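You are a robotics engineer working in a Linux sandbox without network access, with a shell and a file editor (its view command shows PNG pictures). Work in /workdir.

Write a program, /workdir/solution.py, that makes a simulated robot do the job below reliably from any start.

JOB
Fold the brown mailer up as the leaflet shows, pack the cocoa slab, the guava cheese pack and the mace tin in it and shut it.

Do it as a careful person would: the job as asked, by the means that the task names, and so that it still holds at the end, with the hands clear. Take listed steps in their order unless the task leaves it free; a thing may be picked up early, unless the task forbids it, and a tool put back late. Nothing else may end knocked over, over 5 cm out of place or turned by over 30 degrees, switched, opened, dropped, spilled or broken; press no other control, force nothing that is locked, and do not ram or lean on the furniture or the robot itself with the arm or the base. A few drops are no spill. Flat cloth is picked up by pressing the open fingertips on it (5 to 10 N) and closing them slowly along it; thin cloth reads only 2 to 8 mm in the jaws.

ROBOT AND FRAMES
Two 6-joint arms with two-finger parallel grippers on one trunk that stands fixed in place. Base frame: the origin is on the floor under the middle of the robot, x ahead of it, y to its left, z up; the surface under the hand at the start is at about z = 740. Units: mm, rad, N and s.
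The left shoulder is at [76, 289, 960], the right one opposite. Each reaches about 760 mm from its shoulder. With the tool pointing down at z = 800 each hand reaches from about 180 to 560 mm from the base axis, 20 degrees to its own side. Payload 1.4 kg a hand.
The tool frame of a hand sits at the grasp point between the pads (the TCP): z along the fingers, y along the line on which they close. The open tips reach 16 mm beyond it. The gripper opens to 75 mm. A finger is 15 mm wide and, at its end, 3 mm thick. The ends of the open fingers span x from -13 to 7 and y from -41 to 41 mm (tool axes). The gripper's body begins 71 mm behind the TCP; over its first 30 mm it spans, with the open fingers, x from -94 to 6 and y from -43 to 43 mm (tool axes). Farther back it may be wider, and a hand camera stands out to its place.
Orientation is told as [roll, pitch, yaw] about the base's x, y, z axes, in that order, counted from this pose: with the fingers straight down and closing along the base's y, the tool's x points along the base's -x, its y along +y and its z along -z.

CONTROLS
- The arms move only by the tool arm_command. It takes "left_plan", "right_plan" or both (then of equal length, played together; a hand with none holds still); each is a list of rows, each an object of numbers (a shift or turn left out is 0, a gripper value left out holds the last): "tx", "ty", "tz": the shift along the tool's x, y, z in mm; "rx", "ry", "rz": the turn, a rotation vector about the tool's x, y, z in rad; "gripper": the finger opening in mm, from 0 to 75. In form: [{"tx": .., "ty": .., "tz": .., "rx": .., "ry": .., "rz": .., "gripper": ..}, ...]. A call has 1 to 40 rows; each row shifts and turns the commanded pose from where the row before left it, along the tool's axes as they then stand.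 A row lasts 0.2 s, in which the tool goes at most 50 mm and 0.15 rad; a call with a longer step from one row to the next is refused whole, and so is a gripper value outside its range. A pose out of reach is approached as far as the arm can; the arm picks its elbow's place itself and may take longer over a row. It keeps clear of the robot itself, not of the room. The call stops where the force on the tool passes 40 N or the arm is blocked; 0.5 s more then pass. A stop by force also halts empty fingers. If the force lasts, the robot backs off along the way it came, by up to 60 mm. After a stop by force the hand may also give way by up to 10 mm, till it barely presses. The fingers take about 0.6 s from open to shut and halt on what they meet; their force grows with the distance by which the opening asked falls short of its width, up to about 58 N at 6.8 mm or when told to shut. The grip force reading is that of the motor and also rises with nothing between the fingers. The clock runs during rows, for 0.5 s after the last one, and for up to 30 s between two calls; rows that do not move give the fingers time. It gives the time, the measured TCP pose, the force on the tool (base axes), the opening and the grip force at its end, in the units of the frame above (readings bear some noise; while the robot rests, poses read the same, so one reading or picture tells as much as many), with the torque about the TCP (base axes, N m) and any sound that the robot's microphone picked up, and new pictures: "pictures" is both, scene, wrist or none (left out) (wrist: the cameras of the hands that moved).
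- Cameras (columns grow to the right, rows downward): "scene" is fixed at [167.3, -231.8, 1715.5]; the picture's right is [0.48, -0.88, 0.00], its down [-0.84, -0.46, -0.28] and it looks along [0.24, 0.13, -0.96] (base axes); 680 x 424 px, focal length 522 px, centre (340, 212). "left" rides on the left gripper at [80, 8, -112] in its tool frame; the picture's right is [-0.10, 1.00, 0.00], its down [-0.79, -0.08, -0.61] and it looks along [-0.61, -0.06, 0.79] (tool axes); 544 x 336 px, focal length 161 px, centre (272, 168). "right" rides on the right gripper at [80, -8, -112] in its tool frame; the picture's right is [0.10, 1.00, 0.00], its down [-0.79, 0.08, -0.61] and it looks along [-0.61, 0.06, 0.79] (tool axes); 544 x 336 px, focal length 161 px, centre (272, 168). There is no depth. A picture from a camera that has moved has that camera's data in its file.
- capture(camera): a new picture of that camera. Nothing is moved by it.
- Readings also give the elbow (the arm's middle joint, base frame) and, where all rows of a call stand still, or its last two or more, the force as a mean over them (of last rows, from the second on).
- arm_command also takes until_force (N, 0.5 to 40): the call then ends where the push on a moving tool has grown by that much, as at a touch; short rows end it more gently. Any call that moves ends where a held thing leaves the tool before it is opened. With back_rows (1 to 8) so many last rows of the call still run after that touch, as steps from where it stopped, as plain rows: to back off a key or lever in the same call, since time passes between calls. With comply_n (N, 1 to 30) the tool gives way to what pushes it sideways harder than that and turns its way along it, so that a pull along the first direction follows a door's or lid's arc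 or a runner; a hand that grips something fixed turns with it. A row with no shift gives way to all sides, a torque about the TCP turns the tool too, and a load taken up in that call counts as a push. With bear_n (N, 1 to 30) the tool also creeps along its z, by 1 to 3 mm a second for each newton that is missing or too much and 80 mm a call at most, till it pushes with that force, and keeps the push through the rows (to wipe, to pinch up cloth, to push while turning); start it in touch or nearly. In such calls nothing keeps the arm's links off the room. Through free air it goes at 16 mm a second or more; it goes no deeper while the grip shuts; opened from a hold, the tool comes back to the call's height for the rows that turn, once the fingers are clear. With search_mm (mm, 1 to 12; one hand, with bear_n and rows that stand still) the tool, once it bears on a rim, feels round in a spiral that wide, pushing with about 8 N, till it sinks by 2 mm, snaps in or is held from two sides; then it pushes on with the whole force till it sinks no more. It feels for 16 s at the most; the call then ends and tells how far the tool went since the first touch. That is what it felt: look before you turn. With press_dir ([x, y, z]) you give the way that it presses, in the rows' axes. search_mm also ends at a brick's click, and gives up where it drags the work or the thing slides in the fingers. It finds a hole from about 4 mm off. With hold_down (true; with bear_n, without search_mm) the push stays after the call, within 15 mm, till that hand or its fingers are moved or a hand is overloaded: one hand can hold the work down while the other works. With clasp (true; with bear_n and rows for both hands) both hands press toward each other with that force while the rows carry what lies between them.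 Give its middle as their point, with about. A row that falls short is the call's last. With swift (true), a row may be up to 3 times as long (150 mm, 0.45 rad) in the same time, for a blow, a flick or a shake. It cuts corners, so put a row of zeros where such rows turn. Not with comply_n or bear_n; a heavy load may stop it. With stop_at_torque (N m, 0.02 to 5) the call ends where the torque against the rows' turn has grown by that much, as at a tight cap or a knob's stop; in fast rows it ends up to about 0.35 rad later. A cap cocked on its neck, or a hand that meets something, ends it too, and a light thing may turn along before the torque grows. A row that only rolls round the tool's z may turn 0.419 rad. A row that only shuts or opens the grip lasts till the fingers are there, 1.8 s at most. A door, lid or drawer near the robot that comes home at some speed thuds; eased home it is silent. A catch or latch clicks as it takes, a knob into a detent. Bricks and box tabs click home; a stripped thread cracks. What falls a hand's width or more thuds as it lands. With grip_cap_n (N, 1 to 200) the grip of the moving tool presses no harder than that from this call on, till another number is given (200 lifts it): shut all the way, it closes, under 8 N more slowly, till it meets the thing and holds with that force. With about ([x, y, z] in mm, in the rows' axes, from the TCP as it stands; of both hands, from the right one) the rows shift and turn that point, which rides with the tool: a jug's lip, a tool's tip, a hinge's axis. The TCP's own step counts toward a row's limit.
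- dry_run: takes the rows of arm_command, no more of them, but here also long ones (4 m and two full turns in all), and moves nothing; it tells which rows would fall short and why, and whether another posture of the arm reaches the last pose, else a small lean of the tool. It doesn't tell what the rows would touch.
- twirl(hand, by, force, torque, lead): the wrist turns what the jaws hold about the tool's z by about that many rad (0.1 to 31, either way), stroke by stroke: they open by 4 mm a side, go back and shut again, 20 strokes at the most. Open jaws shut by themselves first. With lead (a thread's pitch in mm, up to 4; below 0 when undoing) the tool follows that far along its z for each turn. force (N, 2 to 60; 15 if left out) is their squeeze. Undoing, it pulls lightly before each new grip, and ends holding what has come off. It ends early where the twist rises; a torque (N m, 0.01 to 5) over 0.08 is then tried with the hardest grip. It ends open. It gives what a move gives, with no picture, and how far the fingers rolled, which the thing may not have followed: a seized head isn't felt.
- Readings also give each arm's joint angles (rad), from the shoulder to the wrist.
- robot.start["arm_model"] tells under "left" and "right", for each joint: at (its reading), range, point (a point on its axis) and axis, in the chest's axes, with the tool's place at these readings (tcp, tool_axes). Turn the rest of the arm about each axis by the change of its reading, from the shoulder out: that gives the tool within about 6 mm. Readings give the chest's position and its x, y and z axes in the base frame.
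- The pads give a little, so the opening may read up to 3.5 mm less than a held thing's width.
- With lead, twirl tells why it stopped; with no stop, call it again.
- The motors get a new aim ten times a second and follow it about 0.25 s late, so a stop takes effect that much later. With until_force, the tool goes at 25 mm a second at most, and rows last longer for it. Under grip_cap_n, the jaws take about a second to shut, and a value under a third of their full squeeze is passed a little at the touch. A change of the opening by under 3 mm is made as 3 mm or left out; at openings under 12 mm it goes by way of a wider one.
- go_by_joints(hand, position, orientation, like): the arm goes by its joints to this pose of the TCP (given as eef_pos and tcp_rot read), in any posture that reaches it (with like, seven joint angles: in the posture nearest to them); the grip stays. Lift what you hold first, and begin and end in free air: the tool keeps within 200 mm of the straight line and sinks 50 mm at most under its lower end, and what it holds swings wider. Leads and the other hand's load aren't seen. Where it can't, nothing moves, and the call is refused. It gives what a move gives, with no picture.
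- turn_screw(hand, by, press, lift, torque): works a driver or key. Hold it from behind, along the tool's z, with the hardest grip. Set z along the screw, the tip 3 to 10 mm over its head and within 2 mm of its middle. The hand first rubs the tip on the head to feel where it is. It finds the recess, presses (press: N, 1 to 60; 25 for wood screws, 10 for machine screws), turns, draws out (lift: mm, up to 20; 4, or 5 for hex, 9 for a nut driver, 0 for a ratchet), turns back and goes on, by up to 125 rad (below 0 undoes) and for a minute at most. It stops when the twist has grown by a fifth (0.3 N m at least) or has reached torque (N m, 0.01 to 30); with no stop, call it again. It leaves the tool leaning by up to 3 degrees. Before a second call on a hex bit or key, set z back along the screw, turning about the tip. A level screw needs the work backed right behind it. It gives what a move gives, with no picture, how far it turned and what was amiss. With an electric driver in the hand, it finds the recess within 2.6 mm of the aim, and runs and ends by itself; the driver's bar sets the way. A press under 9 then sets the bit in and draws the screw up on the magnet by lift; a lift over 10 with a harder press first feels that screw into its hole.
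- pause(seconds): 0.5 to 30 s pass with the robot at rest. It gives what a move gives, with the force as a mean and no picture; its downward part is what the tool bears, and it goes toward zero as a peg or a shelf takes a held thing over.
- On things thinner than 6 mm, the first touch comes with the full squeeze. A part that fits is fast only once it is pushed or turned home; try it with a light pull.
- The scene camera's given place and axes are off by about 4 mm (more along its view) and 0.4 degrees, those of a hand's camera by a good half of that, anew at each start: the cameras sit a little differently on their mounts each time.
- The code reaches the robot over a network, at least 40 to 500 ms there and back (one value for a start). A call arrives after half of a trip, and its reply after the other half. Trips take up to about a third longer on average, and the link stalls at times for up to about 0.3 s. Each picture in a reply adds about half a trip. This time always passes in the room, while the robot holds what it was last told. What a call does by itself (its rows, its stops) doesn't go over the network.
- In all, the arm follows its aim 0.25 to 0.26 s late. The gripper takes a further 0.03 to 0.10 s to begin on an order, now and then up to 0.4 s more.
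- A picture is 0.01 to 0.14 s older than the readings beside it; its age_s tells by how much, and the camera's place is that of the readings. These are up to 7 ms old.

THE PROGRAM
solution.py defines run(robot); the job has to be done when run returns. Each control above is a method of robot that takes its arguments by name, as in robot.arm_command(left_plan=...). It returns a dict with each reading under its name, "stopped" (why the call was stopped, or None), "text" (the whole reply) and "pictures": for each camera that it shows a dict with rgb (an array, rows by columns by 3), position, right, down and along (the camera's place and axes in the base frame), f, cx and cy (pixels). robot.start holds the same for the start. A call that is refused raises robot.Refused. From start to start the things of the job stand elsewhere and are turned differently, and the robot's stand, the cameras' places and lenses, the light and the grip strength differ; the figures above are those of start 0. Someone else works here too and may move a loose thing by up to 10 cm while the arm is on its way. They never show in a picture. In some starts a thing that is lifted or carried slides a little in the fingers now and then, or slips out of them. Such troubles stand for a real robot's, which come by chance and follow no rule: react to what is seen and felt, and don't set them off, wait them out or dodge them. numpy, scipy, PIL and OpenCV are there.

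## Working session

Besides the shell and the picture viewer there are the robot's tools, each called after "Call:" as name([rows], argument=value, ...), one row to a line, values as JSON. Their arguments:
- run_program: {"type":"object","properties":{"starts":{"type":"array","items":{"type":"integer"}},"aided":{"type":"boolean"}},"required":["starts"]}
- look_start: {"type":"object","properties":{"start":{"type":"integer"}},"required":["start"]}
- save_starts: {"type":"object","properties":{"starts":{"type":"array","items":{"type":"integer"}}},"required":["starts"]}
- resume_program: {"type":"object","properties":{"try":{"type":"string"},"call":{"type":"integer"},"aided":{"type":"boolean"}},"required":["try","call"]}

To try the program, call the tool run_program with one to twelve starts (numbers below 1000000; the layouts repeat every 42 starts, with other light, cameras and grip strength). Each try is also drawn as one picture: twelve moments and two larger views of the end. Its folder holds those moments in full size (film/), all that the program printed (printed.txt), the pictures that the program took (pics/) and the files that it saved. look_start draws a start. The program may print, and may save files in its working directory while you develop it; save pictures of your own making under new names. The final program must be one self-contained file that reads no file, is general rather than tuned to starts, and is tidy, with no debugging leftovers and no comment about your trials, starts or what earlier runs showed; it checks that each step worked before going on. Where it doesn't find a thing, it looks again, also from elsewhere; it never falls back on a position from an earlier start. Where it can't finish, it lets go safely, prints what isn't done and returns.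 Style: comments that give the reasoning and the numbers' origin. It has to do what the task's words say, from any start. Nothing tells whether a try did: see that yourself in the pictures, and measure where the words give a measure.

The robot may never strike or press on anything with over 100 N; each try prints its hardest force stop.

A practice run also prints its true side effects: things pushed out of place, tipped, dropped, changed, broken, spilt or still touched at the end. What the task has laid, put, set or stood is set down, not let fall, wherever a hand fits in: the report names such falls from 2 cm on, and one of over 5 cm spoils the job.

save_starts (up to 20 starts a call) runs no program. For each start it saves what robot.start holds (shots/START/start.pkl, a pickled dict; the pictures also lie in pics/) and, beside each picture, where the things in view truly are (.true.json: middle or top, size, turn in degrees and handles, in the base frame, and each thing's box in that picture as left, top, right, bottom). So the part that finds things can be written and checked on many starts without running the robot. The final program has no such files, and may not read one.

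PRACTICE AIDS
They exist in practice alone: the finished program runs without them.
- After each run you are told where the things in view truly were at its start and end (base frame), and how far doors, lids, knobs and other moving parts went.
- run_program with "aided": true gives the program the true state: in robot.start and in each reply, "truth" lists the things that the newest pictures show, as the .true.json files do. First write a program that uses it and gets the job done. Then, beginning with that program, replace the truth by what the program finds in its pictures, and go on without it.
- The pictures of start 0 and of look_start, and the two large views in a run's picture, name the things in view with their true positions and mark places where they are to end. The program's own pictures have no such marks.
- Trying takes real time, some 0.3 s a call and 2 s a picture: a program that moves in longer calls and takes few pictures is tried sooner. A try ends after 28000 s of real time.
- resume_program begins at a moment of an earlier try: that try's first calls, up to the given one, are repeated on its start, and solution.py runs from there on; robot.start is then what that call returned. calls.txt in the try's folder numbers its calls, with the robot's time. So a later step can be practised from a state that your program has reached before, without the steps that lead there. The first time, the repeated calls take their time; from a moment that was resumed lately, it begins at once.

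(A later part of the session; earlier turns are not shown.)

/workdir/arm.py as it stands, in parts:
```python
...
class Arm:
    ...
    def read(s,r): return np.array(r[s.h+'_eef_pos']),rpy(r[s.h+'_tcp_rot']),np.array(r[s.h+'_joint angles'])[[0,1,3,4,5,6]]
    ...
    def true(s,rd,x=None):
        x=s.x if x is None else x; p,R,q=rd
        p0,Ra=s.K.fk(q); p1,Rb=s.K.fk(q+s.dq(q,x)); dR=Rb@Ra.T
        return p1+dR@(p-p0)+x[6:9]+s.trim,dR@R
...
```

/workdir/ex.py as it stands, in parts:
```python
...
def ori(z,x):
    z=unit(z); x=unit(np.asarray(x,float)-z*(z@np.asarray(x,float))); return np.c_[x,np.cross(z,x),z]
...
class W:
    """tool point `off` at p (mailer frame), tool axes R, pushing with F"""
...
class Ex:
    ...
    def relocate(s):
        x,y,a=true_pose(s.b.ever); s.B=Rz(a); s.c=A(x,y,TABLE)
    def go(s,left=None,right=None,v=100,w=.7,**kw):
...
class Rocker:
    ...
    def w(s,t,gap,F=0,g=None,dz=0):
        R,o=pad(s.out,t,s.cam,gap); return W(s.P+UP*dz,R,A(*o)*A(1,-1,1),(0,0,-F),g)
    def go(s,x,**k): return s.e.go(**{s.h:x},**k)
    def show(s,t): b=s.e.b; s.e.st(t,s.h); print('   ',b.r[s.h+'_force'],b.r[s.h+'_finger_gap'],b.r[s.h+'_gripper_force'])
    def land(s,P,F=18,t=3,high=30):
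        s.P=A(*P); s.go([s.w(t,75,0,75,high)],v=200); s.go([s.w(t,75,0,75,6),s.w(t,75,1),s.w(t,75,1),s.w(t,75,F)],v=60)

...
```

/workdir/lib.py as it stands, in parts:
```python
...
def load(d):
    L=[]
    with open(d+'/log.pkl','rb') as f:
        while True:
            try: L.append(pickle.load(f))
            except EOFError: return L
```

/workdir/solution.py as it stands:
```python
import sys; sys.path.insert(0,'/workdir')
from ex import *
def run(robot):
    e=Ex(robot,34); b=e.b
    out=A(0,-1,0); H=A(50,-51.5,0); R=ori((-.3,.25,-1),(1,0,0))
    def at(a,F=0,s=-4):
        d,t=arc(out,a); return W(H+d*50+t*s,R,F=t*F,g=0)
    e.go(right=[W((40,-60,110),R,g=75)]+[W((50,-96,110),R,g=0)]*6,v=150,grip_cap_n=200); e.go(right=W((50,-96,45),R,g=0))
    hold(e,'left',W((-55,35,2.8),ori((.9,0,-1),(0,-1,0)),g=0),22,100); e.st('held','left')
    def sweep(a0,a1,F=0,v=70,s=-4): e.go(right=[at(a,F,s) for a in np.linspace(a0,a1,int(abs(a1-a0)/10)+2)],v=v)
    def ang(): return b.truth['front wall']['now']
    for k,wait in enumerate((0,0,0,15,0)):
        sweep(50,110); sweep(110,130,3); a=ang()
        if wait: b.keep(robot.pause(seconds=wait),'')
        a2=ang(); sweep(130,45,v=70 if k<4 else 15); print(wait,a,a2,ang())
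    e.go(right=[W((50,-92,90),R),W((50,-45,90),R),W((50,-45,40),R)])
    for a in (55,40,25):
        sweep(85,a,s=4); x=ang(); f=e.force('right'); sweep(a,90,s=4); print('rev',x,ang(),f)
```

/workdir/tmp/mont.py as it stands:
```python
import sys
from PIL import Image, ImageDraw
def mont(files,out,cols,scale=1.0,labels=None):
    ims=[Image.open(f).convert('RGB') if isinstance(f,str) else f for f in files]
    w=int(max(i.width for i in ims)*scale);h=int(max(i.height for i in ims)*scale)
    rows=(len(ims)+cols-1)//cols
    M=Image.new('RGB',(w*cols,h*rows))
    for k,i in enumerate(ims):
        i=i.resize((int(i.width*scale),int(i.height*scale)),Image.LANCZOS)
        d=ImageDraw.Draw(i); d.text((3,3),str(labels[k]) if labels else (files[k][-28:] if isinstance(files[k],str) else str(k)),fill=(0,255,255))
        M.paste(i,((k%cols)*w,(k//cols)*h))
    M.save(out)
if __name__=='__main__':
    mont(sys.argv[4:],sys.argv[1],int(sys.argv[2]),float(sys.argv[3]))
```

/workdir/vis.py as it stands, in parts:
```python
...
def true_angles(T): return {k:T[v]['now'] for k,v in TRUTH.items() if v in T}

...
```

```bash
cd /workdir && for r in 020 021 022 023; do echo "== $r"; cat runs/${r}_start34/solution.py | tail -n +3; cat runs/${r}_start34/printed.txt | cut -c1-170; done; python3 - <<E
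import pickle,numpy as np
st=pickle.load(open('shots/34/start.pkl','rb'))
m=st['arm_model']['right']
for k in m: print(k,np.round(m[k],2).tolist())
E
```

```text
== 020
def run(robot):
    e=Ex(robot,34); b=e.b
    drag(e,370,0,-90); e.save()
    e.go(left=W((-170,0,120),ori((.3,0,-1),(-1,-.5,0))),v=200)
    out=A(0,-1,0); H=A(35,-51.5,0); P=H-out*5+UP*2.8
    def rock(t,gap,F=0,g=None,dz=0):
        R,o=pad(out,t,(1,0,0),gap); return W(P+UP*dz,R,A(*o)*A(1,-1,1),(0,0,-F),g)
    def show(t): e.st(t,'right'); print('   ',b.r['right_force'],b.r['right_finger_gap'],b.r['right_gripper_force'])
    e.go(right=rock(3,75,0,75,50),v=200)
    e.go(right=[rock(3,75,0,75,8),rock(3,75,18)],v=60,pictures='wrist'); show('down')
    e.go(right=[rock(3,73,18,0)]*8,grip_cap_n=9); show('grip')
    for t in (-5,-15,-25,-35,-42):
        e.go(right=rock(t,71,18),w=.4); show(t)
    b.cap('right')
    e.go(right=[rock(-35,71,15),rock(-30,75,10,75),rock(-25,75,10),rock(-10,75,10),rock(3,75,15)],w=.4,pictures='wrist'); show('back')
dragged  | [365, 11, 742] -87 
down  | [365, 11, 742] -87  r[ 35.7 -54.9   0.6]
    [-1.3, 0.5, 16.6] 75.0 0.0
grip  | [363, 11, 742] -87  r[ 36.  -53.2   0.4]
    [-0.2, 0.4, 16.1] 63.4 5.8
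-5 front=8 | [363, 11, 742] -87  r[ 37.4 -53.5   0.6]
    [-2.2, -1.4, 16.5] 61.3 11.5
-15 front=18 | [363, 11, 741] -87  r[ 37.5 -52.2   0.1]
    [-4.7, -1.3, 15.4] 61.3 11.0
-25 front=28 | [363, 11, 741] -87  r[ 37.4 -50.8  -0.5]
    [-4.7, -3.2, 16.2] 61.3 10.7
-35 front=38 | [363, 11, 741] -87  r[ 37.6 -50.1  -1.4]
    [-6.0, -3.8, 16.2] 60.8 9.1
UNREACH right [ 35.  -46.5   2.8] 34.4 [ 0.8  1.3  0.8  1.5  1.1 -1. ]
-42 front=36 | [399, 43, 741] -87  r[  7.2 -11.9  -2.1]
    [-16.7, -13.3, 29.3] 60.6 7.0
back front=12 | [396, 43, 742] -86  r[  9.8 -27.8   6.9]
    [3.5, 2.0, 13.2] 74.1 0.1
== 021
def run(robot):
    e=Ex(robot,34); b=e.b
    e.go(left=W((-170,0,120),ori((.3,0,-1),(-1,-.5,0))),v=200)
    k=Rocker(e,'right',(0,-1,0),(1,0,0)); th=0
    for i in range(5):
        d=min(70-66*np.cos(th*D),32)
        k.land((35,-51.5+d,2.8),high=50 if i==0 else 10); k.show('down')
        k.go([k.w(3,73,18,0)]*8,grip_cap_n=9); k.show('grip')
        for t in (-15,-33):
            k.go([k.w(t,b.r['right_finger_gap'],18)],w=.5); k.show(t)
        if true_angles(b.truth)['front']>100: break
        g=b.r['right_finger_gap']
        k.go([k.w(-25,g,15),k.w(-15,75,10,75),k.w(3,75,5),k.w(3,75,0,dz=5)],w=.6); k.show('back'); th=true_angles(b.truth)['front']
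    b.cap('right'); g=b.r['right_finger_gap']
    k.go([k.w(-25,g,15),k.w(-15,75,10,75),k.w(3,75,5),k.w(3,75,0,dz=5)],w=.6); k.show('back')
    for i in range(2): b.keep(robot.pause(seconds=8),''); e.st('wait')
    b.cap('scene')
down  | [365, 11, 742] -87  r[ 32.9 -51.5   0.6]
    [0.4, 0.0, 17.8] 74.6 0.1
grip  | [363, 11, 742] -87  r[ 33.4 -52.3   0.7]
    [-1.4, 0.0, 17.0] 65.3 10.2
-15 front=18 | [363, 11, 741] -87  r[ 35.1 -52.8   1.2]
    [-4.3, -1.6, 16.2] 64.6 7.2
-33 front=7 | [364, 12, 742] -87  r[ 34.  -45.1  -4.1]
    [4.7, 4.7, 14.0] 44.2 0.0
back front=7 | [363, 12, 742] -87  r[ 40.4 -53.4   4.9]
    [-0.6, -0.6, -0.8] 75.0 0.1
down front=7 | [363, 12, 741] -87  r[ 31.6 -51.8   0.5]
    [0.1, 1.7, 18.1] 74.7 0.0
grip front=7 | [361, 12, 741] -87  r[ 32.2 -51.6   0.6]
    [-1.5, 0.8, 16.6] 68.5 8.8
-15 front=26 | [362, 12, 741] -87  r[ 33.3 -52.    0.8]
    [0.0, 0.8, 17.8] 65.0 6.8
-33 front=42 | [363, 12, 741] -87  r[ 34.4 -51.5   0.1]
    [-4.8, -1.9, 15.3] 61.4 5.6
back front=16 | [363, 12, 742] -87  r[ 37.4 -50.5   4.5]
    [-0.7, -1.5, -0.6] 75.0 0.0
down front=16 | [363, 12, 741] -87  r[ 33.4 -50.3   0.5]
    [-1.4, -0.4, 17.0] 74.9 0.2
grip front=16 | [361, 12, 741] -87  r[ 33.3 -50.8   0.8]
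    [-0.7, -0.2, 17.0] 65.9 7.6
-15 front=35 | [361, 12, 741] -87  r[ 34.7 -52.1   0.7]
    [-3.5, -2.2, 16.4] 62.4 5.2
RESYNC  right stopped in row 3 (right hand): the force on the tool passed its limit at 40 N (the readings are from after the stop); the commanded pose is now the measured
-33 front=40 | [362, 12, 742] -87  r[ 35.5 -55.2   5.5]
    [2.0, 2.3, -0.1] 58.9 3.3
back front=18 | [364, 12, 742] -87  r[ 36.7 -49.5   4.3]
    [-2.3, -1.2, 0.5] 74.9 0.7
down front=18 | [364, 12, 741] -87  r[ 35.3 -51.9   0.6]
    [-1.0, 0.1, 20.1] 74.7 0.1
grip front=18 | [361, 12, 742] -87  r[ 35.6 -51.5   0.3]
    [-2.7, 2.3, 20.1] 61.0 8.8
-15 front=38 | [361, 12, 741] -87  r[ 36.8 -55.4   1.3]
    [-0.6, 2.6, 19.2] 58.2 10.8
-33 front=57 | [361, 12, 741] -87  r[ 38.4 -53.7   1.2]
    [-6.2, -2.1, 18.3] 57.9 8.4
back front=22 | [362, 12, 742] -87  r[ 37.2 -49.    4.2]
    [-0.4, 1.4, 1.2] 75.0 0.9
down front=22 | [362, 12, 741] -87  r[ 33.7 -50.2   0.3]
    [-1.4, -1.0, 20.0] 74.9 0.0
grip front=27 | [359, 12, 742] -88  r[ 34.4 -48.4   0.6]
    [-1.6, 0.2, 20.3] 62.1 6.5
-15 front=57 | [359, 12, 741] -88  r[ 35.7 -48.8  -0.3]
    [-4.1, -0.1, 17.0] 51.0 3.7
-33 front=105 | [359, 12, 741] -88  r[ 35.6 -40.6  -7.5]
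    [-4.6, -3.2, 15.2] 19.0 0.0
back front=56 | [360, 12, 742] -87  r[ 36.  -44.3   4.8]
    [-0.5, 1.4, 2.7] 75.0 0.0
wait front=56 | [360, 12, 742] -87 
wait front=56 | [360, 12, 742] -87 
== 022
def run(robot):
    e=Ex(robot,34); b=e.b
    out=A(0,-1,0); H=A(50,-51.5,0); R=ori((-.3,.35,-1),(1,0,0))
    def at(a,F=0):
        d,t=arc(out,a); return W(H+d*50-t*4,R,F=t*F,g=0)
    e.go(right=[W((40,-60,110),R,g=75),W((50,-110,110),R,g=0),W((50,-110,40),R,g=0)],v=150)
    hold(e,'left',W((-55,35,2.8),ori((.9,0,-1),(0,-1,0)),g=0),22,100); e.st('held','left')
    def sweep(a0,a1,F=0): e.go(right=[at(a,F) for a in np.linspace(a0,a1,int(abs(a1-a0)/10)+2)],v=70)
    sweep(40,60); e.st(60,'right')
    for a0,a in ((60,80),(80,100),(100,115),(115,100),(100,80),(80,40)): sweep(a0,a); e.st(a,'right')
    sweep(40,115); e.st('again','right'); b.keep(robot.pause(seconds=15),''); e.st('held 15 s','right'); sweep(115,40); e.st('back')
    for a in (135,155,175):
        sweep(50,a-20); sweep(a-20,a,3); e.st(a,'right'); sweep(a,50); e.st('back')
    b.cap('scene')
BODY right [  50. -110.   40.] 154.0
RESYNC  right None [('right hand out of reach, approached as far as the arm can', "row 8 (row 8: the arm would meet the robot's body; short by 7.0 mm and 0.0 rad)")]
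held front=56 | [360, 12, 741] -87  l[-59.7  37.2  -3.4]F[ -0.3   0.7 -21.1]
BODY right [ 50.  -92.4  29.1] 167.0
60 front=59 | [360, 12, 741] -87  r[ 51.4 -85.9  36.2]F[0.7 0.  2. ]
80 front=73 | [360, 12, 742] -87  r[ 52.1 -71.7  43.6]F[0.4 0.9 1. ]
100 front=85 | [360, 12, 741] -87  r[ 52.4 -58.7  46.6]F[-0.5  3.  -2.3]
115 front=101 | [360, 12, 741] -87  r[ 52.5 -46.1  43.9]F[-0.6  3.2 -2.6]
100 front=90 | [360, 12, 741] -87  r[ 51.8 -55.   45. ]F[0.2 1.4 0.6]
80 front=76 | [360, 12, 741] -87  r[ 51.1 -69.6  44. ]F[0.5 0.3 1.7]
40 front=56 | [360, 12, 741] -87  r[ 48.6 -93.3  30. ]F[-0.3  0.9 -1.8]
again front=100 | [360, 12, 741] -87  r[ 52.9 -47.   44.4]F[-0.8  3.5 -3.3]
held 15 s front=100 | [360, 12, 741] -87  r[ 52.9 -47.1  44.5]F[-0.8  3.6 -3.4]
back front=56 | [360, 12, 741] -87 
135 front=131 | [360, 12, 741] -87  r[ 53.4 -25.8  35.4]F[-0.4  3.6 -3. ]
back front=66 | [360, 12, 741] -87 
155 front=140 fearR=-10 fearL=-10 | [360, 12, 741] -87  r[ 52.5 -19.6  30.1]F[ -2.8   7.9 -12.7]
back front=75 fearR=-1 fearL=-1 | [360, 12, 741] -87 
175 front=149 fearR=-31 fearL=-31 | [360, 12, 741] -87  r[ 50.6 -14.7  24.7]F[ -5.5  11.9 -23. ]
back front=83 fearR=-19 fearL=-19 | [360, 12, 741] -87 
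== 023
def run(robot):
    e=Ex(robot,34); b=e.b
    out=A(0,-1,0); H=A(50,-51.5,0); R=ori((-.3,.25,-1),(1,0,0))
    def at(a,F=0,s=-4):
        d,t=arc(out,a); return W(H+d*50+t*s,R,F=t*F,g=0)
    e.go(right=[W((40,-60,110),R,g=75),W((50,-92,110),R,g=0),W((50,-92,40),R,g=0)],v=150)
    hold(e,'left',W((-55,35,2.8),ori((.9,0,-1),(0,-1,0)),g=0),22,100); e.st('held','left')
    def sweep(a0,a1,F=0,v=70,s=-4): e.go(right=[at(a,F,s) for a in np.linspace(a0,a1,int(abs(a1-a0)/10)+2)],v=v)
    def ang(): return b.truth['front wall']['now']
    for k,wait in enumerate((0,0,0,15,0)):
        sweep(50,110); sweep(110,130,3); a=ang()
        if wait: b.keep(robot.pause(seconds=wait),'')
        a2=ang(); sweep(130,45,v=70 if k<4 else 15); print(wait,a,a2,ang())
    e.go(right=[W((50,-92,90),R),W((50,-45,90),R),W((50,-45,40),R)])
    for a in (55,40,25):
        sweep(85,a,s=4); x=ang(); f=e.force('right'); sweep(a,90,s=4); print('rev',x,ang(),f)
held front=51 | [358, 12, 741] -89  l[-59.8  35.9  -4.1]F[ -0.5   0.9 -20.6]
0 94.5 94.5 67.6
0 86.4 86.4 67.1
0 87.0 87.0 67.5
15 85.9 85.6 67.3
0 86.2 86.2 67.5
rev 72.1 78.0 [ 1.6 -5.6  7.7]
rev 69.2 77.9 [ 0.1 -5.8  3.9]
rev 67.0 76.9 [-1.4 -5.3 -0.8]
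at [0.6, 0.38, 0.0, 1.49, 1.27, 1.56, 0.6]
range [[-2.58, 3.02], [-1.54, 2.06], [0.0, 0.0], [0.03, 3.05], [-1.54, 1.54], [0.03, 3.11], [-2.06, 2.06]]
point [[60.0, -300.0, -40.9], [76.5, -288.7, 0.0], [76.5, -288.7, 0.0], [157.0, -233.7, 245.4], [364.9, -91.7, 230.7], [397.7, -69.4, 156.8], [365.0, -91.4, 121.4]]
axis [[0.0, 0.0, 1.0], [-0.56, 0.83, 0.0], [0.0, 0.0, 0.0], [-0.56, 0.83, 0.0], [-0.56, 0.83, 0.0], [-0.83, -0.56, -0.0], [-0.0, 0.01, -1.0]]Traceback (most recent call last):
  File "<stdin>", line 4, in <module>
    return _wrapfunc(a, 'round', decimals=decimals, out=out)
    return _wrapit(obj, method, *args, **kwds)
    result = getattr(arr, method)(*args, **kwds)
numpy._core._exceptions._UFuncOutputCastingError: Cannot cast ufunc 'multiply' output from dtype('float64') to dtype('bool') with casting rule 'same_kind'
```

View /workdir/runs/024_start34/film.png

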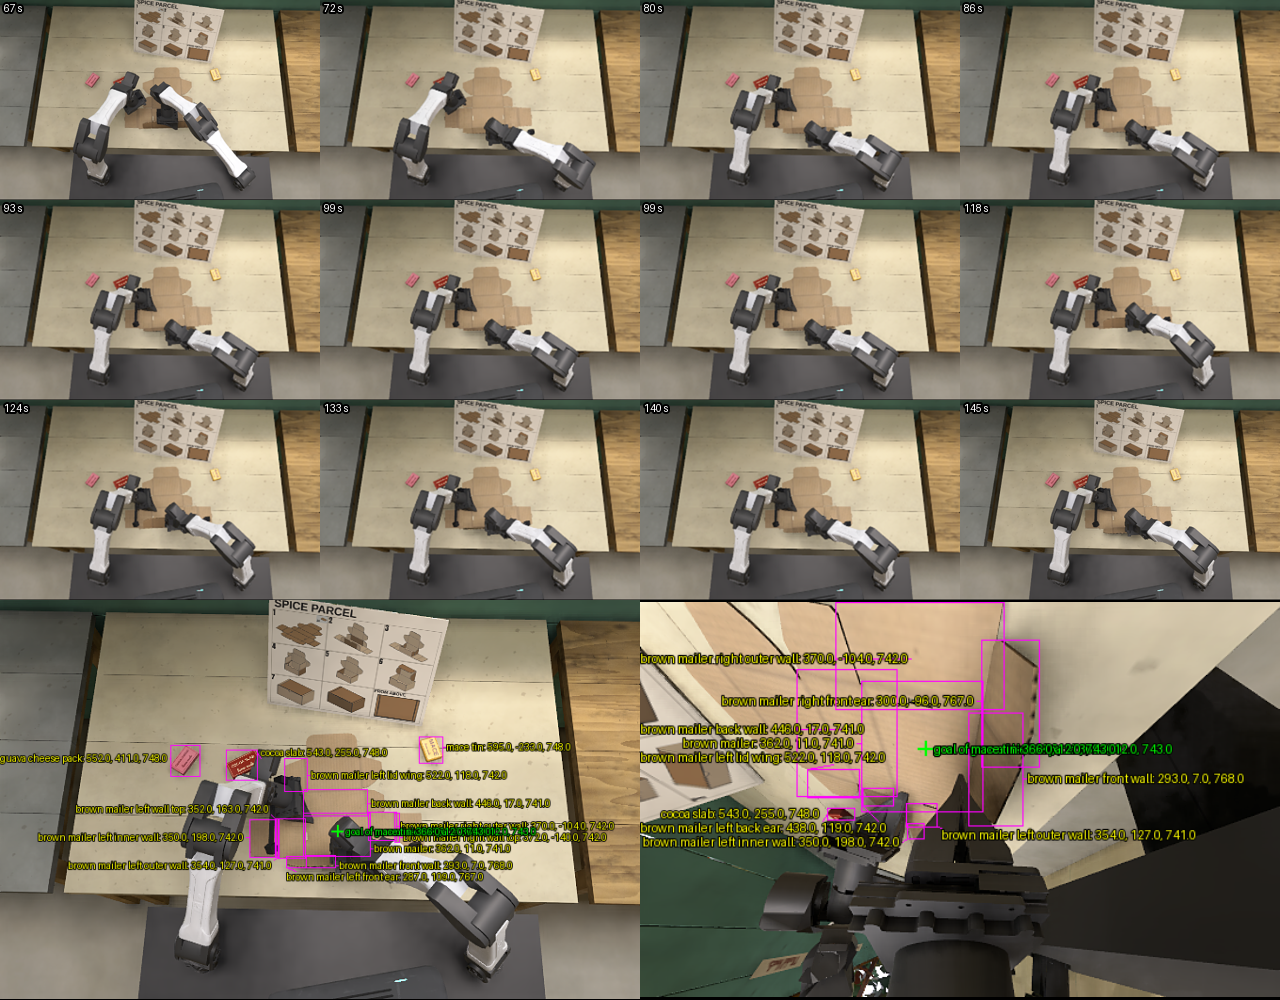

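```bash
cd /workdir && python3 - <<E
import json,glob
for s in range(42):
    T={}
    for c in('scene','left','right'):
        d=json.load(open(f'shots/{s}/pics/000_{c}.true.json'))
        L=d if isinstance(d,list) else d.get('things',d)
        for t in L: T[t['name']]=t
    if s==0: print(list(T)); print(T['brown mailer']); print(T['brown mailer front wall']); print([t for n,t in T.items() if 'mailer' not in n])
    o=[]
    for n,t in T.items():
        if n=='brown mailer' or ('mailer' not in n and 'goal' not in n): o.append(f"{n.split()[0][:4]}:{int(t['centre'][0])},{int(t['centre'][1])},{int(t['yaw'])}")
    print(s,' '.join(sorted(o)))
E
```

```text
['brown mailer', 'cocoa slab', 'brown mailer inside', 'guava cheese pack', 'mace tin', 'brown mailer right outer wall', 'brown mailer right wall top', 'brown mailer right back ear', 'brown mailer left inner wall', 'brown mailer right front ear', 'brown mailer left wall top', 'brown mailer right inner wall', 'brown mailer back wall', 'brown mailer left front ear', 'brown mailer left outer wall', 'brown mailer front wall']
{'name': 'brown mailer', 'centre': [368.0, -138.0, 741.0], 'size': [166.0, 103.0, 3.0], 'yaw': -95.0, 'tilt': 0, 'foot_top_z': [740.0, 743.0], 'box': [266, 52, 370, 130]}
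{'name': 'brown mailer front wall', 'centre': [284.0, -130.0, 741.0], 'moves': 'turns', 'axis': [0.09, 1.0, 0.0], 'pivot': [316.0, -133.0, 741.0], 'now': 0.0, 'shut_open': [90.0, 0.0], 'box': [280, 0, 394, 77]}
[{'name': 'cocoa slab', 'centre': [374.0, 203.0, 748.0], 'size': [85.0, 45.0, 16.0], 'yaw': 108.0, 'tilt': 0, 'foot_top_z': [740.0, 756.0], 'box': [440, 106, 505, 136]}, {'name': 'guava cheese pack', 'centre': [599.0, 133.0, 748.0], 'size': [70.0, 42.0, 16.0], 'yaw': -77.0, 'tilt': 0, 'foot_top_z': [740.0, 756.0], 'box': [365, 182, 396, 198]}, {'name': 'mace tin', 'centre': [545.0, -402.0, 748.0], 'size': [62.0, 44.0, 16.0], 'yaw': 166.0, 'tilt': 0, 'foot_top_z': [740.0, 756.0], 'box': [175, 147, 197, 173]}]
0 brow:368,-138,-95 coco:374,203,108 guav:599,133,-77 mace:545,-402,166
1 brow:451,-135,-67 coco:532,126,18 guav:312,153,-74 mace:382,-506,-3
2 brow:340,-126,-102 coco:306,180,-119 guav:521,42,-76 mace:362,-436,-143
3 brow:393,-39,-135 coco:492,321,96 guav:613,189,21 mace:626,-364,-76
4 brow:426,-34,-170 coco:237,364,-80 guav:218,274,-3 mace:353,-364,-51
5 brow:371,-16,51 coco:250,339,-5 guav:475,362,-154 mace:483,-195,32
6 brow:296,-125,134 coco:415,99,129 guav:338,227,12 mace:273,-498,-145
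7 brow:336,-262,-108 coco:545,144,-38 guav:446,29,-161 mace:299,-548,37
8 brow:307,55,-107 coco:229,371,-114 guav:324,327,153 mace:404,-181,87
9 brow:479,-265,-28 coco:475,340,124 guav:333,19,-113 mace:498,-516,109
10 brow:410,11,98 coco:373,446,61 guav:246,278,-8 mace:307,-227,84
11 brow:462,-156,-94 coco:439,193,-112 guav:623,126,129 mace:569,-406,169
12 brow:495,35,74 coco:373,252,-39 guav:574,335,-129 mace:329,-132,113
13 brow:337,82,-71 coco:307,332,-24 guav:550,353,-17 mace:541,-138,147
14 brow:485,-216,-98 coco:456,294,-46 guav:542,80,-81 mace:584,-426,-149
15 brow:488,-63,77 coco:596,205,81 guav:489,318,131 mace:434,-361,-128
16 brow:357,69,145 coco:571,196,-14 guav:337,302,141 mace:286,-460,-132
17 brow:465,-12,110 coco:260,277,129 guav:307,136,61 mace:533,-421,-3
18 brow:357,-92,-70 coco:353,177,168 guav:473,187,-123 mace:331,-385,-78
19 brow:312,-224,75 coco:391,84,-180 guav:299,148,171 mace:326,-498,122
20 brow:477,107,-155 coco:286,192,167 guav:425,357,173 mace:413,-233,177
21 brow:410,-30,-84 coco:313,315,25 guav:478,200,67 mace:307,-396,8
22 brow:489,-30,41 coco:651,362,72 guav:300,380,39 mace:468,-304,169
23 brow:420,-88,-166 coco:342,262,4 guav:405,143,-94 mace:669,-411,-164
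24 brow:461,53,-164 coco:394,343,-166 guav:367,231,-40 mace:391,-247,-155
25 brow:447,33,2 coco:555,455,9 guav:510,356,174 mace:467,-149,-27
26 brow:461,-77,23 coco:282,249,96 guav:421,274,-122 mace:363,-482,142
27 brow:442,-290,-1 coco:497,97,116 guav:391,94,-70 mace:360,-536,147
28 brow:376,-84,-105 coco:424,182,58 guav:584,276,77 mace:589,-315,84
29 brow:369,-175,-32 coco:345,351,69 guav:394,158,-59 mace:324,-364,143
30 brow:496,20,92 coco:577,376,-164 guav:654,248,31 mace:374,-177,-115
31 brow:406,39,59 coco:612,264,161 guav:476,429,-19 mace:454,-241,-107
32 brow:238,-37,-89 coco:351,344,-121 guav:456,206,8 mace:448,-280,57
33 brow:387,-231,-67 coco:335,109,109 guav:443,239,-145 mace:232,-441,176
34 brow:341,49,-81 coco:543,255,-61 guav:552,411,-31 mace:595,-233,-163
35 brow:491,-168,44 coco:563,426,-103 guav:587,198,-150 mace:495,-403,-118
36 brow:269,-56,-138 coco:241,285,-178 guav:378,276,177 mace:264,-390,46
37 brow:313,-20,-78 coco:287,393,-164 guav:417,202,-132 mace:294,-333,-162
38 brow:456,106,-179 coco:336,235,34 guav:394,431,-116 mace:413,-268,81
39 brow:384,-102,91 coco:400,170,-119 guav:523,63,-173 mace:407,-417,-161
40 brow:386,-57,-61 coco:393,323,-151 guav:305,199,107 mace:365,-352,178
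41 brow:371,-78,-92 coco:296,317,-12 guav:549,151,-49 mace:508,-287,-35
```

```bash
cd /workdir
cat > solution.py <<'E'
import sys; sys.path.insert(0,'/workdir')
from ex import *
def run(robot):
    e=Ex(robot,34); b=e.b
    e.go(left=W((-190,0,120),ori((.3,0,-1),(-1,-.5,0))),v=200)
    k=Rocker(e,'right',(0,1,0),(1,0,0)); th=0
    for i in range(3):
        d=5 if i==0 else min(70-63*np.cos(th*D),32)
        k.land((95,51.5-d,2.8),high=50 if i==0 else 10,F=15); k.show('down')
        k.go([k.w(3,73,15,0)]*8,grip_cap_n=8); k.show('grip')
        for t in (-20,-40,-55):
            k.go([k.w(t,b.r['right_finger_gap'],15)],w=.5); k.show(t)
        b.cap('right')
        g=b.r['right_finger_gap']
        k.go([k.w(-35,g,15),k.w(-20,75,10,75),k.w(3,75,5),k.w(3,75,0,dz=5)],w=.6,grip_cap_n=200); k.show('back'); th=true_angles(b.truth)['back']
        if th>30: break
    b.cap('scene')
E
```

```text
(no output)
```

Call:
resume_program(try="020_start34", call=6, aided=true)

```text
start 34: the program ran to its end; ended at 55 s after 26 calls; force stops 0; side effects: none; picture: runs/025_start34/film.png
truly, at the start (base frame, mm): brown mailer middle [341.0, 49.0, 741.0], turned -81.0 degrees; cocoa slab middle [543.0, 255.0, 748.0], turned -61.0 degrees; brown mailer inside top [345.0, 50.0, 743.0], turned -81.0 degrees; guava cheese pack middle [552.0, 411.0, 748.0], turned -31.0 degrees; mace tin middle [595.0, -233.0, 748.0], turned -163.0 degrees; brown mailer right wall top middle [365.0, -101.0, 741.0], turned to -0.0 degrees (shut 90.0, open 0.0); brown mailer right outer wall middle [359.0, -65.0, 741.0], turned to -0.0 degrees (shut 90.0, open 0.0); brown mailer right front ear middle [276.0, -65.0, 741.0], turned to -0.0 degrees (shut 90.0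, open 0.0); brown mailer right inner wall middle [370.0, -135.0, 741.0], turned to -0.0 degrees (shut 90.0, open 0.0); brown mailer right back ear middle [439.0, -39.0, 741.0], turned to 0.0 degrees (shut 90.0, open 0.0); brown mailer front wall middle [259.0, 36.0, 741.0], turned to 0.0 degrees (shut 90.0, open 0.0); brown mailer left inner wall middle [313.0, 234.0, 741.0], turned to -0.0 degrees (shut 90.0, open 0.0); brown mailer left wall top middle [318.0, 199.0, 741.0], turned to -0.0 degrees (shut 90.0, open 0.0); brown mailer left outer wall middle [324.0, 164.0, 741.0], turned to -0.0 degrees (shut 90.0, open 0.0); brown mailer back wall middle [425.0, 62.0, 741.0], turned to -0.0 degrees (shut 90.0, open 0.0); brown mailer left front ear middle [244.0, 138.0, 741.0], turned to -0.0 degrees (shut 90.0, open 0.0)
truly, at the end (base frame, mm): brown mailer middle [309.0, 21.0, 742.0], turned -94.0 degrees; cocoa slab middle [543.0, 255.0, 748.0], turned -61.0 degrees; brown mailer inside top [313.0, 21.0, 743.0], turned -94.0 degrees; guava cheese pack middle [552.0, 411.0, 748.0], turned -31.0 degrees; mace tin middle [595.0, -233.0, 748.0], turned -163.0 degrees; brown mailer right lid wing middle [467.0, -88.0, 742.0], turned to 0.0 degrees (shut 90.0, open 0.0); brown mailer right back ear middle [383.0, -88.0, 742.0], turned to 0.0 degrees (shut 90.0, open 0.0); brown mailer lid middle [475.0, 8.0, 742.0], turned to 0.0 degrees (shut 90.0, open 0.0); brown mailer back wall middle [393.0, 14.0, 742.0], turned to -0.0 degrees (shut 90.0, open 0.0); brown mailer tuck flap middle [553.0, 2.0, 742.0], turned to 0.0 degrees (shut 90.0, open 0.0); brown mailer left inner wall middle [324.0, 207.0, 742.0], turned to -0.0 degrees (shut 90.0, open 0.0); brown mailer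 left wall top middle [321.0, 172.0, 742.0], turned to 0.1 degrees (shut 90.0, open 0.0); brown mailer left outer wall middle [318.0, 137.0, 742.0], turned to -0.0 degrees (shut 90.0, open 0.0); brown mailer right outer wall middle [300.0, -95.0, 742.0], turned to 0.0 degrees (shut 90.0, open 0.0); brown mailer left back ear middle [399.0, 117.0, 742.0], turned to 0.0 degrees (shut 90.0, open 0.0); brown mailer right wall top middle [297.0, -130.0, 742.0], turned to 0.1 degrees (shut 90.0, open 0.0)
truly, parts that move: brown mailer right wall top turns from 90 (shut) to 0 (open) degrees: -0 at the start, -0 to 0.1 on the way, 0.1 at the end; brown mailer right outer wall turns from 90 (shut) to 0 (open) degrees: -0 at the start, -0 to -0 on the way, 0 at the end; brown mailer right front ear turns from 90 (shut) to 0 (open) degrees: -0 at the start, -0 to -0 on the way, 0 at the end; brown mailer right inner wall turns from 90 (shut) to 0 (open) degrees: -0 at the start, -0 to -0 on the way, -0 at the end; brown mailer right back ear turns from 90 (shut) to 0 (open) degrees: 0 at the start, 0 to 0 on the way, 0 at the end; brown mailer front wall turns from 90 (shut) to 0 (open) degrees: 0 at the start, 0 to 0 on the way, 0 at the end; brown mailer left inner wall turns from 90 (shut) to 0 (open) degrees: -0 at the start, -0 to -0 on the way, -0 at the end; brown mailer left wall top turns from 90 (shut) to 0 (open) degrees: -0 at the start, -0 to 0.1 on the way, 0.1 at the end
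down  | [365, 11, 742] -87  r[94.5 48.2  1.9]F[ -0.6   0.5 -14.5]
    [-7.8, -2.8, 14.4] 74.6 0.0
grip  | [364, 12, 742] -87  r[91.8 53.3 -0.3]F[ -0.4  -0.1 -13.8]
    [-1.2, -1.2, 13.9] 44.2 0.0
-20  | [364, 11, 742] -87  r[92.  48.6 -7.3]F[-0.  -3.  -8.2]
    [3.8, 2.7, 7.8] 0.0 17.4
-40  | [351, 13, 741] -89  r[90.3 49.5 -1.4]F[ -0.3  -4.  -10.9]
    [3.6, -1.1, 10.7] 0.0 16.9
-55  | [350, 13, 742] -89  r[91.2 46.9 -2.1]F[ -0.5  -2.3 -13. ]
    [3.0, -0.5, 12.2] 0.0 17.0
back  | [350, 13, 742] -89  r[97.1 46.5  8. ]F[-0.5 -0.1 -0.2]
    [-3.0, -2.4, -0.4] 75.0 0.1
down  | [350, 13, 742] -89  r[95.3 48.1  1.4]F[ -0.8   0.2 -14.4]
    [-3.5, 0.0, 15.2] 74.6 0.1
grip  | [349, 13, 742] -89  r[93.4 54.7 -0.1]F[ -0.8  -0.5 -13.7]
    [-4.0, -1.8, 12.8] 45.8 2.4
-20  | [349, 13, 742] -89  r[91.5 45.8 -7.6]F[ 0.1 -3.  -8.2]
    [1.6, -0.9, 7.7] 0.0 0.1
-40  | [335, 15, 742] -91  r[90.6 47.8 -0.4]F[ -0.3  -4.2 -10.9]
    [3.9, 1.6, 9.7] 0.0 0.0
-55  | [335, 15, 742] -91  r[91.3 45.6 -1.7]F[ -0.5  -2.6 -13.2]
    [2.4, 0.2, 12.0] 0.0 0.0
back  | [335, 15, 742] -91  r[95.9 44.7  9. ]F[-0.2 -0.1 -0.4]
    [-1.2, -0.7, -0.4] 75.0 0.0
down  | [335, 15, 742] -91  r[94.  46.6  2.3]F[ -0.6   0.5 -14.9]
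    [-1.9, 1.0, 14.5] 74.6 0.0
grip  | [332, 16, 742] -91  r[91.6 56.6 -0. ]F[ -0.6  -0.6 -13.7]
    [1.3, 0.2, 13.1] 26.2 0.0
-20  | [323, 20, 741] -93  r[89.6 52.5 -6.1]F[ 0.1 -4.6 -7.4]
    [2.5, 0.8, 5.2] 0.0 28.8
-40  | [310, 20, 742] -94  r[89.3 45.9 -2.7]F[  0.   -4.  -10.1]
    [5.1, 0.2, 8.0] 0.0 34.2
-55  | [309, 20, 742] -94  r[88.9 45.9 -3. ]F[ -0.1  -3.6 -12. ]
    [1.8, 0.3, 12.6] 0.0 34.7
back  | [309, 21, 742] -94  r[94.2 46.1 12.3]F[-0.1  0.  -2.2]
    [-3.0, -1.6, 0.1] 75.0 0.0
```

```bash
cd /workdir && cat > solution.py <<'E'
import sys; sys.path.insert(0,'/workdir')
from ex import *
def run(robot):
    e=Ex(robot,34); b=e.b
    e.go(left=W((-190,0,120),ori((.3,0,-1),(-1,-.5,0))),v=200)
    k=Rocker(e,'right',(0,1,0),(1,0,0)); th=0
    k.land((95,51.5-5,2.8),high=50,F=1); k.show('down'); b.cap('right')
    k.go([k.w(3,75,15)]);k.show('down'); b.cap('right')
    k.go([k.w(3,73,15,0)]*6,grip_cap_n=8); k.show('grip'); b.cap('right')
E
```

```text
(no output)
```

Call:
resume_program(try="020_start34", call=6, aided=true)

```text
start 34: the program ran to its end; ended at 19 s after 8 calls; force stops 0; side effects: spice mailer right back ear is still touched; picture: runs/026_start34/film.png
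truly, at the start (base frame, mm): brown mailer middle [341.0, 49.0, 741.0], turned -81.0 degrees; cocoa slab middle [543.0, 255.0, 748.0], turned -61.0 degrees; brown mailer inside top [345.0, 50.0, 743.0], turned -81.0 degrees; guava cheese pack middle [552.0, 411.0, 748.0], turned -31.0 degrees; mace tin middle [595.0, -233.0, 748.0], turned -163.0 degrees; brown mailer right wall top middle [365.0, -101.0, 741.0], turned to -0.0 degrees (shut 90.0, open 0.0); brown mailer right outer wall middle [359.0, -65.0, 741.0], turned to -0.0 degrees (shut 90.0, open 0.0); brown mailer right front ear middle [276.0, -65.0, 741.0], turned to -0.0 degrees (shut 90.0, open 0.0); brown mailer right inner wall middle [370.0, -135.0, 741.0], turned to -0.0 degrees (shut 90.0, open 0.0); brown mailer right back ear middle [439.0, -39.0, 741.0], turned to 0.0 degrees (shut 90.0, open 0.0); brown mailer front wall middle [259.0, 36.0, 741.0], turned to 0.0 degrees (shut 90.0, open 0.0); brown mailer left inner wall middle [313.0, 234.0, 741.0], turned to -0.0 degrees (shut 90.0, open 0.0); brown mailer left wall top middle [318.0, 199.0, 741.0], turned to -0.0 degrees (shut 90.0, open 0.0); brown mailer left outer wall middle [324.0, 164.0, 741.0], turned to -0.0 degrees (shut 90.0, open 0.0); brown mailer back wall middle [425.0, 62.0, 741.0], turned to -0.0 degrees (shut 90.0, open 0.0); brown mailer left front ear middle [244.0, 138.0, 741.0], turned to -0.0 degrees (shut 90.0, open 0.0)
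truly, at the end (base frame, mm): brown mailer middle [364.0, 12.0, 742.0], turned -87.0 degrees; cocoa slab middle [543.0, 255.0, 748.0], turned -61.0 degrees; brown mailer inside top [368.0, 12.0, 743.0], turned -87.0 degrees; guava cheese pack middle [552.0, 411.0, 748.0], turned -31.0 degrees; mace tin middle [595.0, -233.0, 748.0], turned -163.0 degrees; brown mailer right back ear middle [451.0, -87.0, 741.0], turned to -0.0 degrees (shut 90.0, open 0.0); brown mailer right lid wing middle [534.0, -76.0, 742.0], turned to -0.0 degrees (shut 90.0, open 0.0); brown mailer back wall middle [448.0, 16.0, 741.0], turned to 0.0 degrees (shut 90.0, open 0.0); brown mailer right outer wall middle [369.0, -104.0, 742.0], turned to 0.0 degrees (shut 90.0, open 0.0); brown mailer right wall top middle [370.0, -140.0, 742.0], turned to 0.1 degrees (shut 90.0, open 0.0); brown mailer lid middle [530.0, 19.0, 742.0], turned to 0.1 degrees (shut 90.0, open 0.0); brown mailer right inner wall middle [372.0, -175.0, 742.0], turned to -0.0 degrees (shut 90.0, open 0.0); brown mailer left inner wall middle [355.0, 198.0, 742.0], turned to -0.0 degrees (shut 90.0, open 0.0); brown mailer left wall top middle [357.0, 163.0, 742.0], turned to 0.1 degrees (shut 90.0, open 0.0); brown mailer left outer wall middle [358.0, 128.0, 742.0], turned to -0.0 degrees (shut 90.0, open 0.0); brown mailer right front ear middle [286.0, -95.0, 742.0], turned to 0.0 degrees (shut 90.0, open 0.0)
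truly, parts that move: brown mailer right wall top turns from 90 (shut) to 0 (open) degrees: -0 at the start, -0 to 0.1 on the way, 0.1 at the end; brown mailer right outer wall turns from 90 (shut) to 0 (open) degrees: -0 at the start, -0 to -0 on the way, 0 at the end; brown mailer right front ear turns from 90 (shut) to 0 (open) degrees: -0 at the start, -0 to -0 on the way, 0 at the end; brown mailer right inner wall turns from 90 (shut) to 0 (open) degrees: -0 at the start, -0 to -0 on the way, -0 at the end; brown mailer right back ear turns from 90 (shut) to 0 (open) degrees: 0 at the start, 0 to 0 on the way, -0 at the end; brown mailer front wall turns from 90 (shut) to 0 (open) degrees: 0 at the start, 0 to 0 on the way, 0 at the end; brown mailer left inner wall turns from 90 (shut) to 0 (open) degrees: -0 at the start, -0 to -0 on the way, -0 at the end; brown mailer left wall top turns from 90 (shut) to 0 (open) degrees: -0 at the start, -0 to 0.1 on the way, 0.1 at the end
down  | [365, 11, 742] -87  r[94.1 47.7  5.8]F[ 0.1  0.  -2.2]
    [-3.7, -2.1, 3.1] 74.9 0.0
down  | [365, 11, 742] -87  r[94.5 48.4  2.2]F[ -0.6   0.5 -14.7]
    [-6.7, -2.9, 13.2] 74.6 0.0
grip  | [363, 12, 742] -87  r[93.7 56.3  0.1]F[ -0.8  -0.4 -13.8]
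    [-2.3, -1.1, 13.1] 47.4 0.1
```

```bash
cd /workdir && cat > tmp/crop.py <<'E'
import sys,glob
from PIL import Image
sys.path.insert(0,'/workdir/tmp')
from mont import mont
d=sorted(glob.glob('/workdir/runs/*'))[-1]; n=int(sys.argv[1]); box=tuple(map(int,sys.argv[2].split(','))); sc=float(sys.argv[3]); cols=int(sys.argv[4])
fs=sorted(glob.glob(d+'/pics/*'+(sys.argv[5] if len(sys.argv)>5 else '')+'.png'))[-n:]
mont([Image.open(f).convert('RGB').crop(box) for f in fs],'/workdir/tmp/m.png',cols,sc,[f[-14:] for f in fs])
E
python3 tmp/crop.py 3 170,110,370,260 2.2 3 right
```

```text
(no output)
```

View /workdir/tmp/m.png

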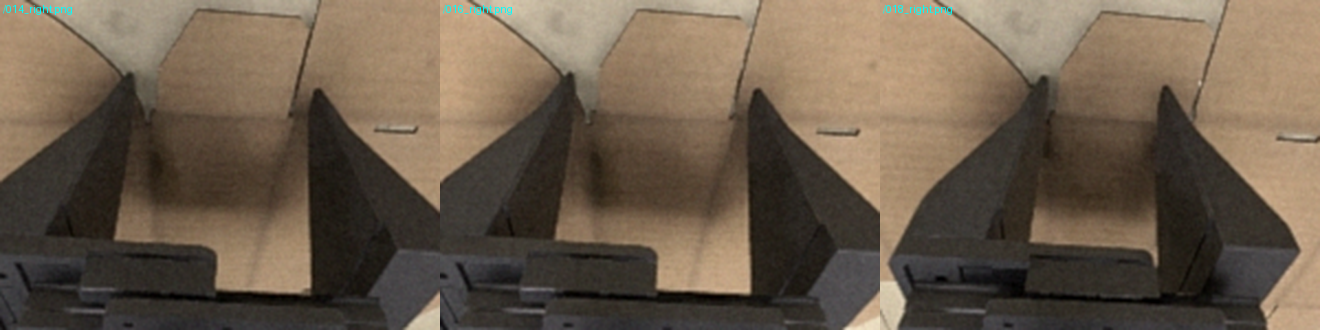

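```bash
cd /workdir && python3 - <<'E'
s=open('ex.py').read()
s=s.replace("""    def land(s,P,F=18,t=3,high=30):
        s.P=A(*P); s.go([s.w(t,75,0,75,high)],v=200); s.go([s.w(t,75,0,75,6),s.w(t,75,1),s.w(t,75,1),s.w(t,75,F)],v=60)""","""    def land(s,P,F=18,t=3,high=30,g=75):
        s.P=A(*P); s.go([s.w(t,g,0,g,high)],v=200,grip_cap_n=200); s.go([s.w(t,g,0,g,6),s.w(t,g,1),s.w(t,g,1),s.w(t,g,F)],v=60)""")
open('ex.py','w').write(s)
E
cat > solution.py <<'E'
import sys; sys.path.insert(0,'/workdir')
from ex import *
def run(robot):
    e=Ex(robot,34); b=e.b
    e.go(left=W((-190,0,120),ori((.3,0,-1),(-1,-.5,0))),v=200)
    k=Rocker(e,'right',(0,1,0),(1,0,0)); th=0
    for i in range(3):
        d=6 if i==0 else min(68-63*np.cos(th*D),32); g0=72 if i==0 else 75
        k.land((100,51.5-d,2.8),high=50 if i==0 else 10,F=15,g=g0); k.show('down')
        k.go([k.w(3,g0-2,15,0)]*6,grip_cap_n=8); k.show('grip')
        if b.r['right_finger_gap']<45: break
        for t in (-20,-40,-55):
            k.go([k.w(t,b.r['right_finger_gap'],15)],w=.5); k.show(t)
        b.cap('right')
        g=b.r['right_finger_gap']
        k.go([k.w(-35,g,15),k.w(-20,75,10,75),k.w(3,75,5),k.w(3,75,0,dz=5)],w=.6,grip_cap_n=200); k.show('back'); th=true_angles(b.truth)['back']
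        e.relocate()
        if th>30: break
    b.cap('scene')
E
```

```text
(no output)
```

Call:
resume_program(try="020_start34", call=6, aided=true)

```text
start 34: the program ran to its end; ended at 54 s after 26 calls; force stops 0; side effects: none; picture: runs/027_start34/film.png
truly, at the start (base frame, mm): brown mailer middle [341.0, 49.0, 741.0], turned -81.0 degrees; cocoa slab middle [543.0, 255.0, 748.0], turned -61.0 degrees; brown mailer inside top [345.0, 50.0, 743.0], turned -81.0 degrees; guava cheese pack middle [552.0, 411.0, 748.0], turned -31.0 degrees; mace tin middle [595.0, -233.0, 748.0], turned -163.0 degrees; brown mailer right wall top middle [365.0, -101.0, 741.0], turned to -0.0 degrees (shut 90.0, open 0.0); brown mailer right outer wall middle [359.0, -65.0, 741.0], turned to -0.0 degrees (shut 90.0, open 0.0); brown mailer right front ear middle [276.0, -65.0, 741.0], turned to -0.0 degrees (shut 90.0, open 0.0); brown mailer right inner wall middle [370.0, -135.0, 741.0], turned to -0.0 degrees (shut 90.0, open 0.0); brown mailer right back ear middle [439.0, -39.0, 741.0], turned to 0.0 degrees (shut 90.0, open 0.0); brown mailer front wall middle [259.0, 36.0, 741.0], turned to 0.0 degrees (shut 90.0, open 0.0); brown mailer left inner wall middle [313.0, 234.0, 741.0], turned to -0.0 degrees (shut 90.0, open 0.0); brown mailer left wall top middle [318.0, 199.0, 741.0], turned to -0.0 degrees (shut 90.0, open 0.0); brown mailer left outer wall middle [324.0, 164.0, 741.0], turned to -0.0 degrees (shut 90.0, open 0.0); brown mailer back wall middle [425.0, 62.0, 741.0], turned to -0.0 degrees (shut 90.0, open 0.0); brown mailer left front ear middle [244.0, 138.0, 741.0], turned to -0.0 degrees (shut 90.0, open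 0.0)
truly, at the end (base frame, mm): brown mailer middle [367.0, 7.0, 745.0], turned -85.0 degrees; cocoa slab middle [543.0, 255.0, 748.0], turned -61.0 degrees; brown mailer inside top [371.0, 8.0, 746.0], turned -85.0 degrees; guava cheese pack middle [552.0, 411.0, 748.0], turned -31.0 degrees; mace tin middle [595.0, -233.0, 748.0], turned -163.0 degrees; brown mailer right back ear middle [458.0, -87.0, 742.0], turned to 0.0 degrees (shut 90.0, open 0.0); brown mailer right outer wall middle [377.0, -108.0, 745.0], turned to 0.0 degrees (shut 90.0, open 0.0); brown mailer right lid wing middle [541.0, -73.0, 742.0], turned to -0.0 degrees (shut 90.0, open 0.0); brown mailer right wall top middle [380.0, -144.0, 745.0], turned to 0.3 degrees (shut 90.0, open 0.0); brown mailer back wall middle [451.0, 15.0, 742.0], turned to 3.3 degrees (shut 90.0, open 0.0); brown mailer right inner wall middle [384.0, -179.0, 745.0], turned to 0.1 degrees (shut 90.0, open 0.0); brown mailer left inner wall middle [350.0, 193.0, 745.0], turned to -0.0 degrees (shut 90.0, open 0.0); brown mailer lid middle [533.0, 22.0, 742.0], turned to 0.1 degrees (shut 90.0, open 0.0); brown mailer left wall top middle [353.0, 159.0, 745.0], turned to 0.1 degrees (shut 90.0, open 0.0); brown mailer left outer wall middle [356.0, 123.0, 745.0], turned to 0.0 degrees (shut 90.0, open 0.0); brown mailer right front ear middle [294.0, -102.0, 750.0], turned to 0.2 degrees (shut 90.0, open 0.0)
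truly, parts that move: brown mailer right wall top turns from 90 (shut) to 0 (open) degrees: -0 at the start, -0 to 0.3 on the way, 0.3 at the end; brown mailer right outer wall turns from 90 (shut) to 0 (open) degrees: -0 at the start, -0 to -0 on the way, 0 at the end; brown mailer right front ear turns from 90 (shut) to 0 (open) degrees: -0 at the start, -0 to 0.2 on the way, 0.2 at the end; brown mailer right inner wall turns from 90 (shut) to 0 (open) degrees: -0 at the start, -0 to 0.1 on the way, 0.1 at the end; brown mailer right back ear turns from 90 (shut) to 0 (open) degrees: 0 at the start, 0 to 0.2 on the way, 0 at the end; brown mailer front wall turns from 90 (shut) to 0 (open) degrees: 0 at the start, 0 to 0.2 on the way, 0.2 at the end; brown mailer left inner wall turns from 90 (shut) to 0 (open) degrees: -0 at the start, -0 to -0 on the way, -0 at the end; brown mailer left wall top turns from 90 (shut) to 0 (open) degrees: -0 at the start, -0 to 0.1 on the way, 0.1 at the end
down  | [365, 11, 742] -87  r[97.7 47.2  0.2]F[ -0.3   0.4 -13.8]
    [2.9, 3.3, 13.1] 71.8 0.0
grip  | [366, 11, 742] -87  r[98.5 46.8  0.3]F[ -0.4   0.5 -13.8]
    [0.4, 0.0, 11.9] 65.0 7.0
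-20 back=1 lid=-1 | [367, 11, 742] -87  r[98.7 40.2 -2.6]F[ -0.2   0.1 -12.8]
    [-0.1, 0.3, 8.7] 46.6 0.1
-40 back=0 lid=-1 | [368, 10, 742] -86  r[96.2 39.1 -7.7]F[  0.3  -1.7 -10.8]
    [2.1, 0.6, 11.6] 21.6 0.1
-55 back=0 | [368, 10, 742] -86  r[95.4 41.  -9.5]F[  0.3  -2.3 -11.1]
    [3.5, 0.4, 9.3] 0.0 30.3
back  | [368, 10, 742] -86  r[99.5 47.1 11.5]F[ 0.  -0.3 -0.9]
    [2.4, 2.1, -0.8] 74.7 0.1
down  | [368, 10, 742] -86  r[98.3 47.5  0.1]F[ -0.4   0.6 -14.1]
    [-3.5, -0.9, 13.1] 74.2 0.1
grip  | [370, 10, 742] -86  r[98.  48.7  0.1]F[ -0.4   0.4 -13.9]
    [2.1, 1.6, 13.0] 62.6 5.7
-20 wingR=1 | [370, 10, 742] -85  r[96.3 42.5 -4. ]F[  0.2  -0.6 -11.7]
    [-2.1, -1.8, 11.7] 37.1 0.0
-40 wingR=1 | [370, 9, 742] -85  r[95.2 42.3 -7.9]F[ 0.5 -3.5 -9.2]
    [3.5, -0.1, 10.0] 11.8 0.1
-55 wingR=1 | [368, 9, 742] -86  r[95.6 46.2 -6.4]F[ -0.1  -4.3 -10.8]
    [3.9, 1.1, 9.7] 0.0 0.1
back  | [367, 10, 742] -87  r[98.3 47.  11. ]F[ 0.1 -0.  -1.1]
    [4.2, 2.8, -0.1] 75.0 0.0
down  | [367, 10, 742] -87  r[97.8 47.9 -0. ]F[ -0.3   0.5 -13.8]
    [-3.6, -0.5, 13.0] 74.6 0.0
grip  | [369, 9, 742] -86  r[97.8 48.   0. ]F[ -0.4   0.5 -14. ]
    [0.5, 0.3, 13.2] 65.8 10.1
-20 back=3 lid=-1 | [369, 8, 742] -84  r[97.9 36.  -6.6]F[  0.3   0.3 -11.7]
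    [1.0, 1.2, 11.3] 20.0 0.0
-40 back=3 lid=-1 | [367, 7, 742] -84  r[95.3 43.6 -7.2]F[ 0.4 -3.8 -9.5]
    [3.4, 0.5, 9.1] 0.0 37.1
-55 back=3 | [367, 7, 742] -85  r[96.3 48.2 -2.6]F[ -0.3  -4.1 -12.2]
    [6.2, 0.9, 10.8] 0.0 36.7
back back=3 | [367, 7, 745] -85 3 r[99.7 47.8 10.3]F[-0.2 -0.1 -1.2]
    [0.5, 0.4, 0.2] 75.0 0.1
```

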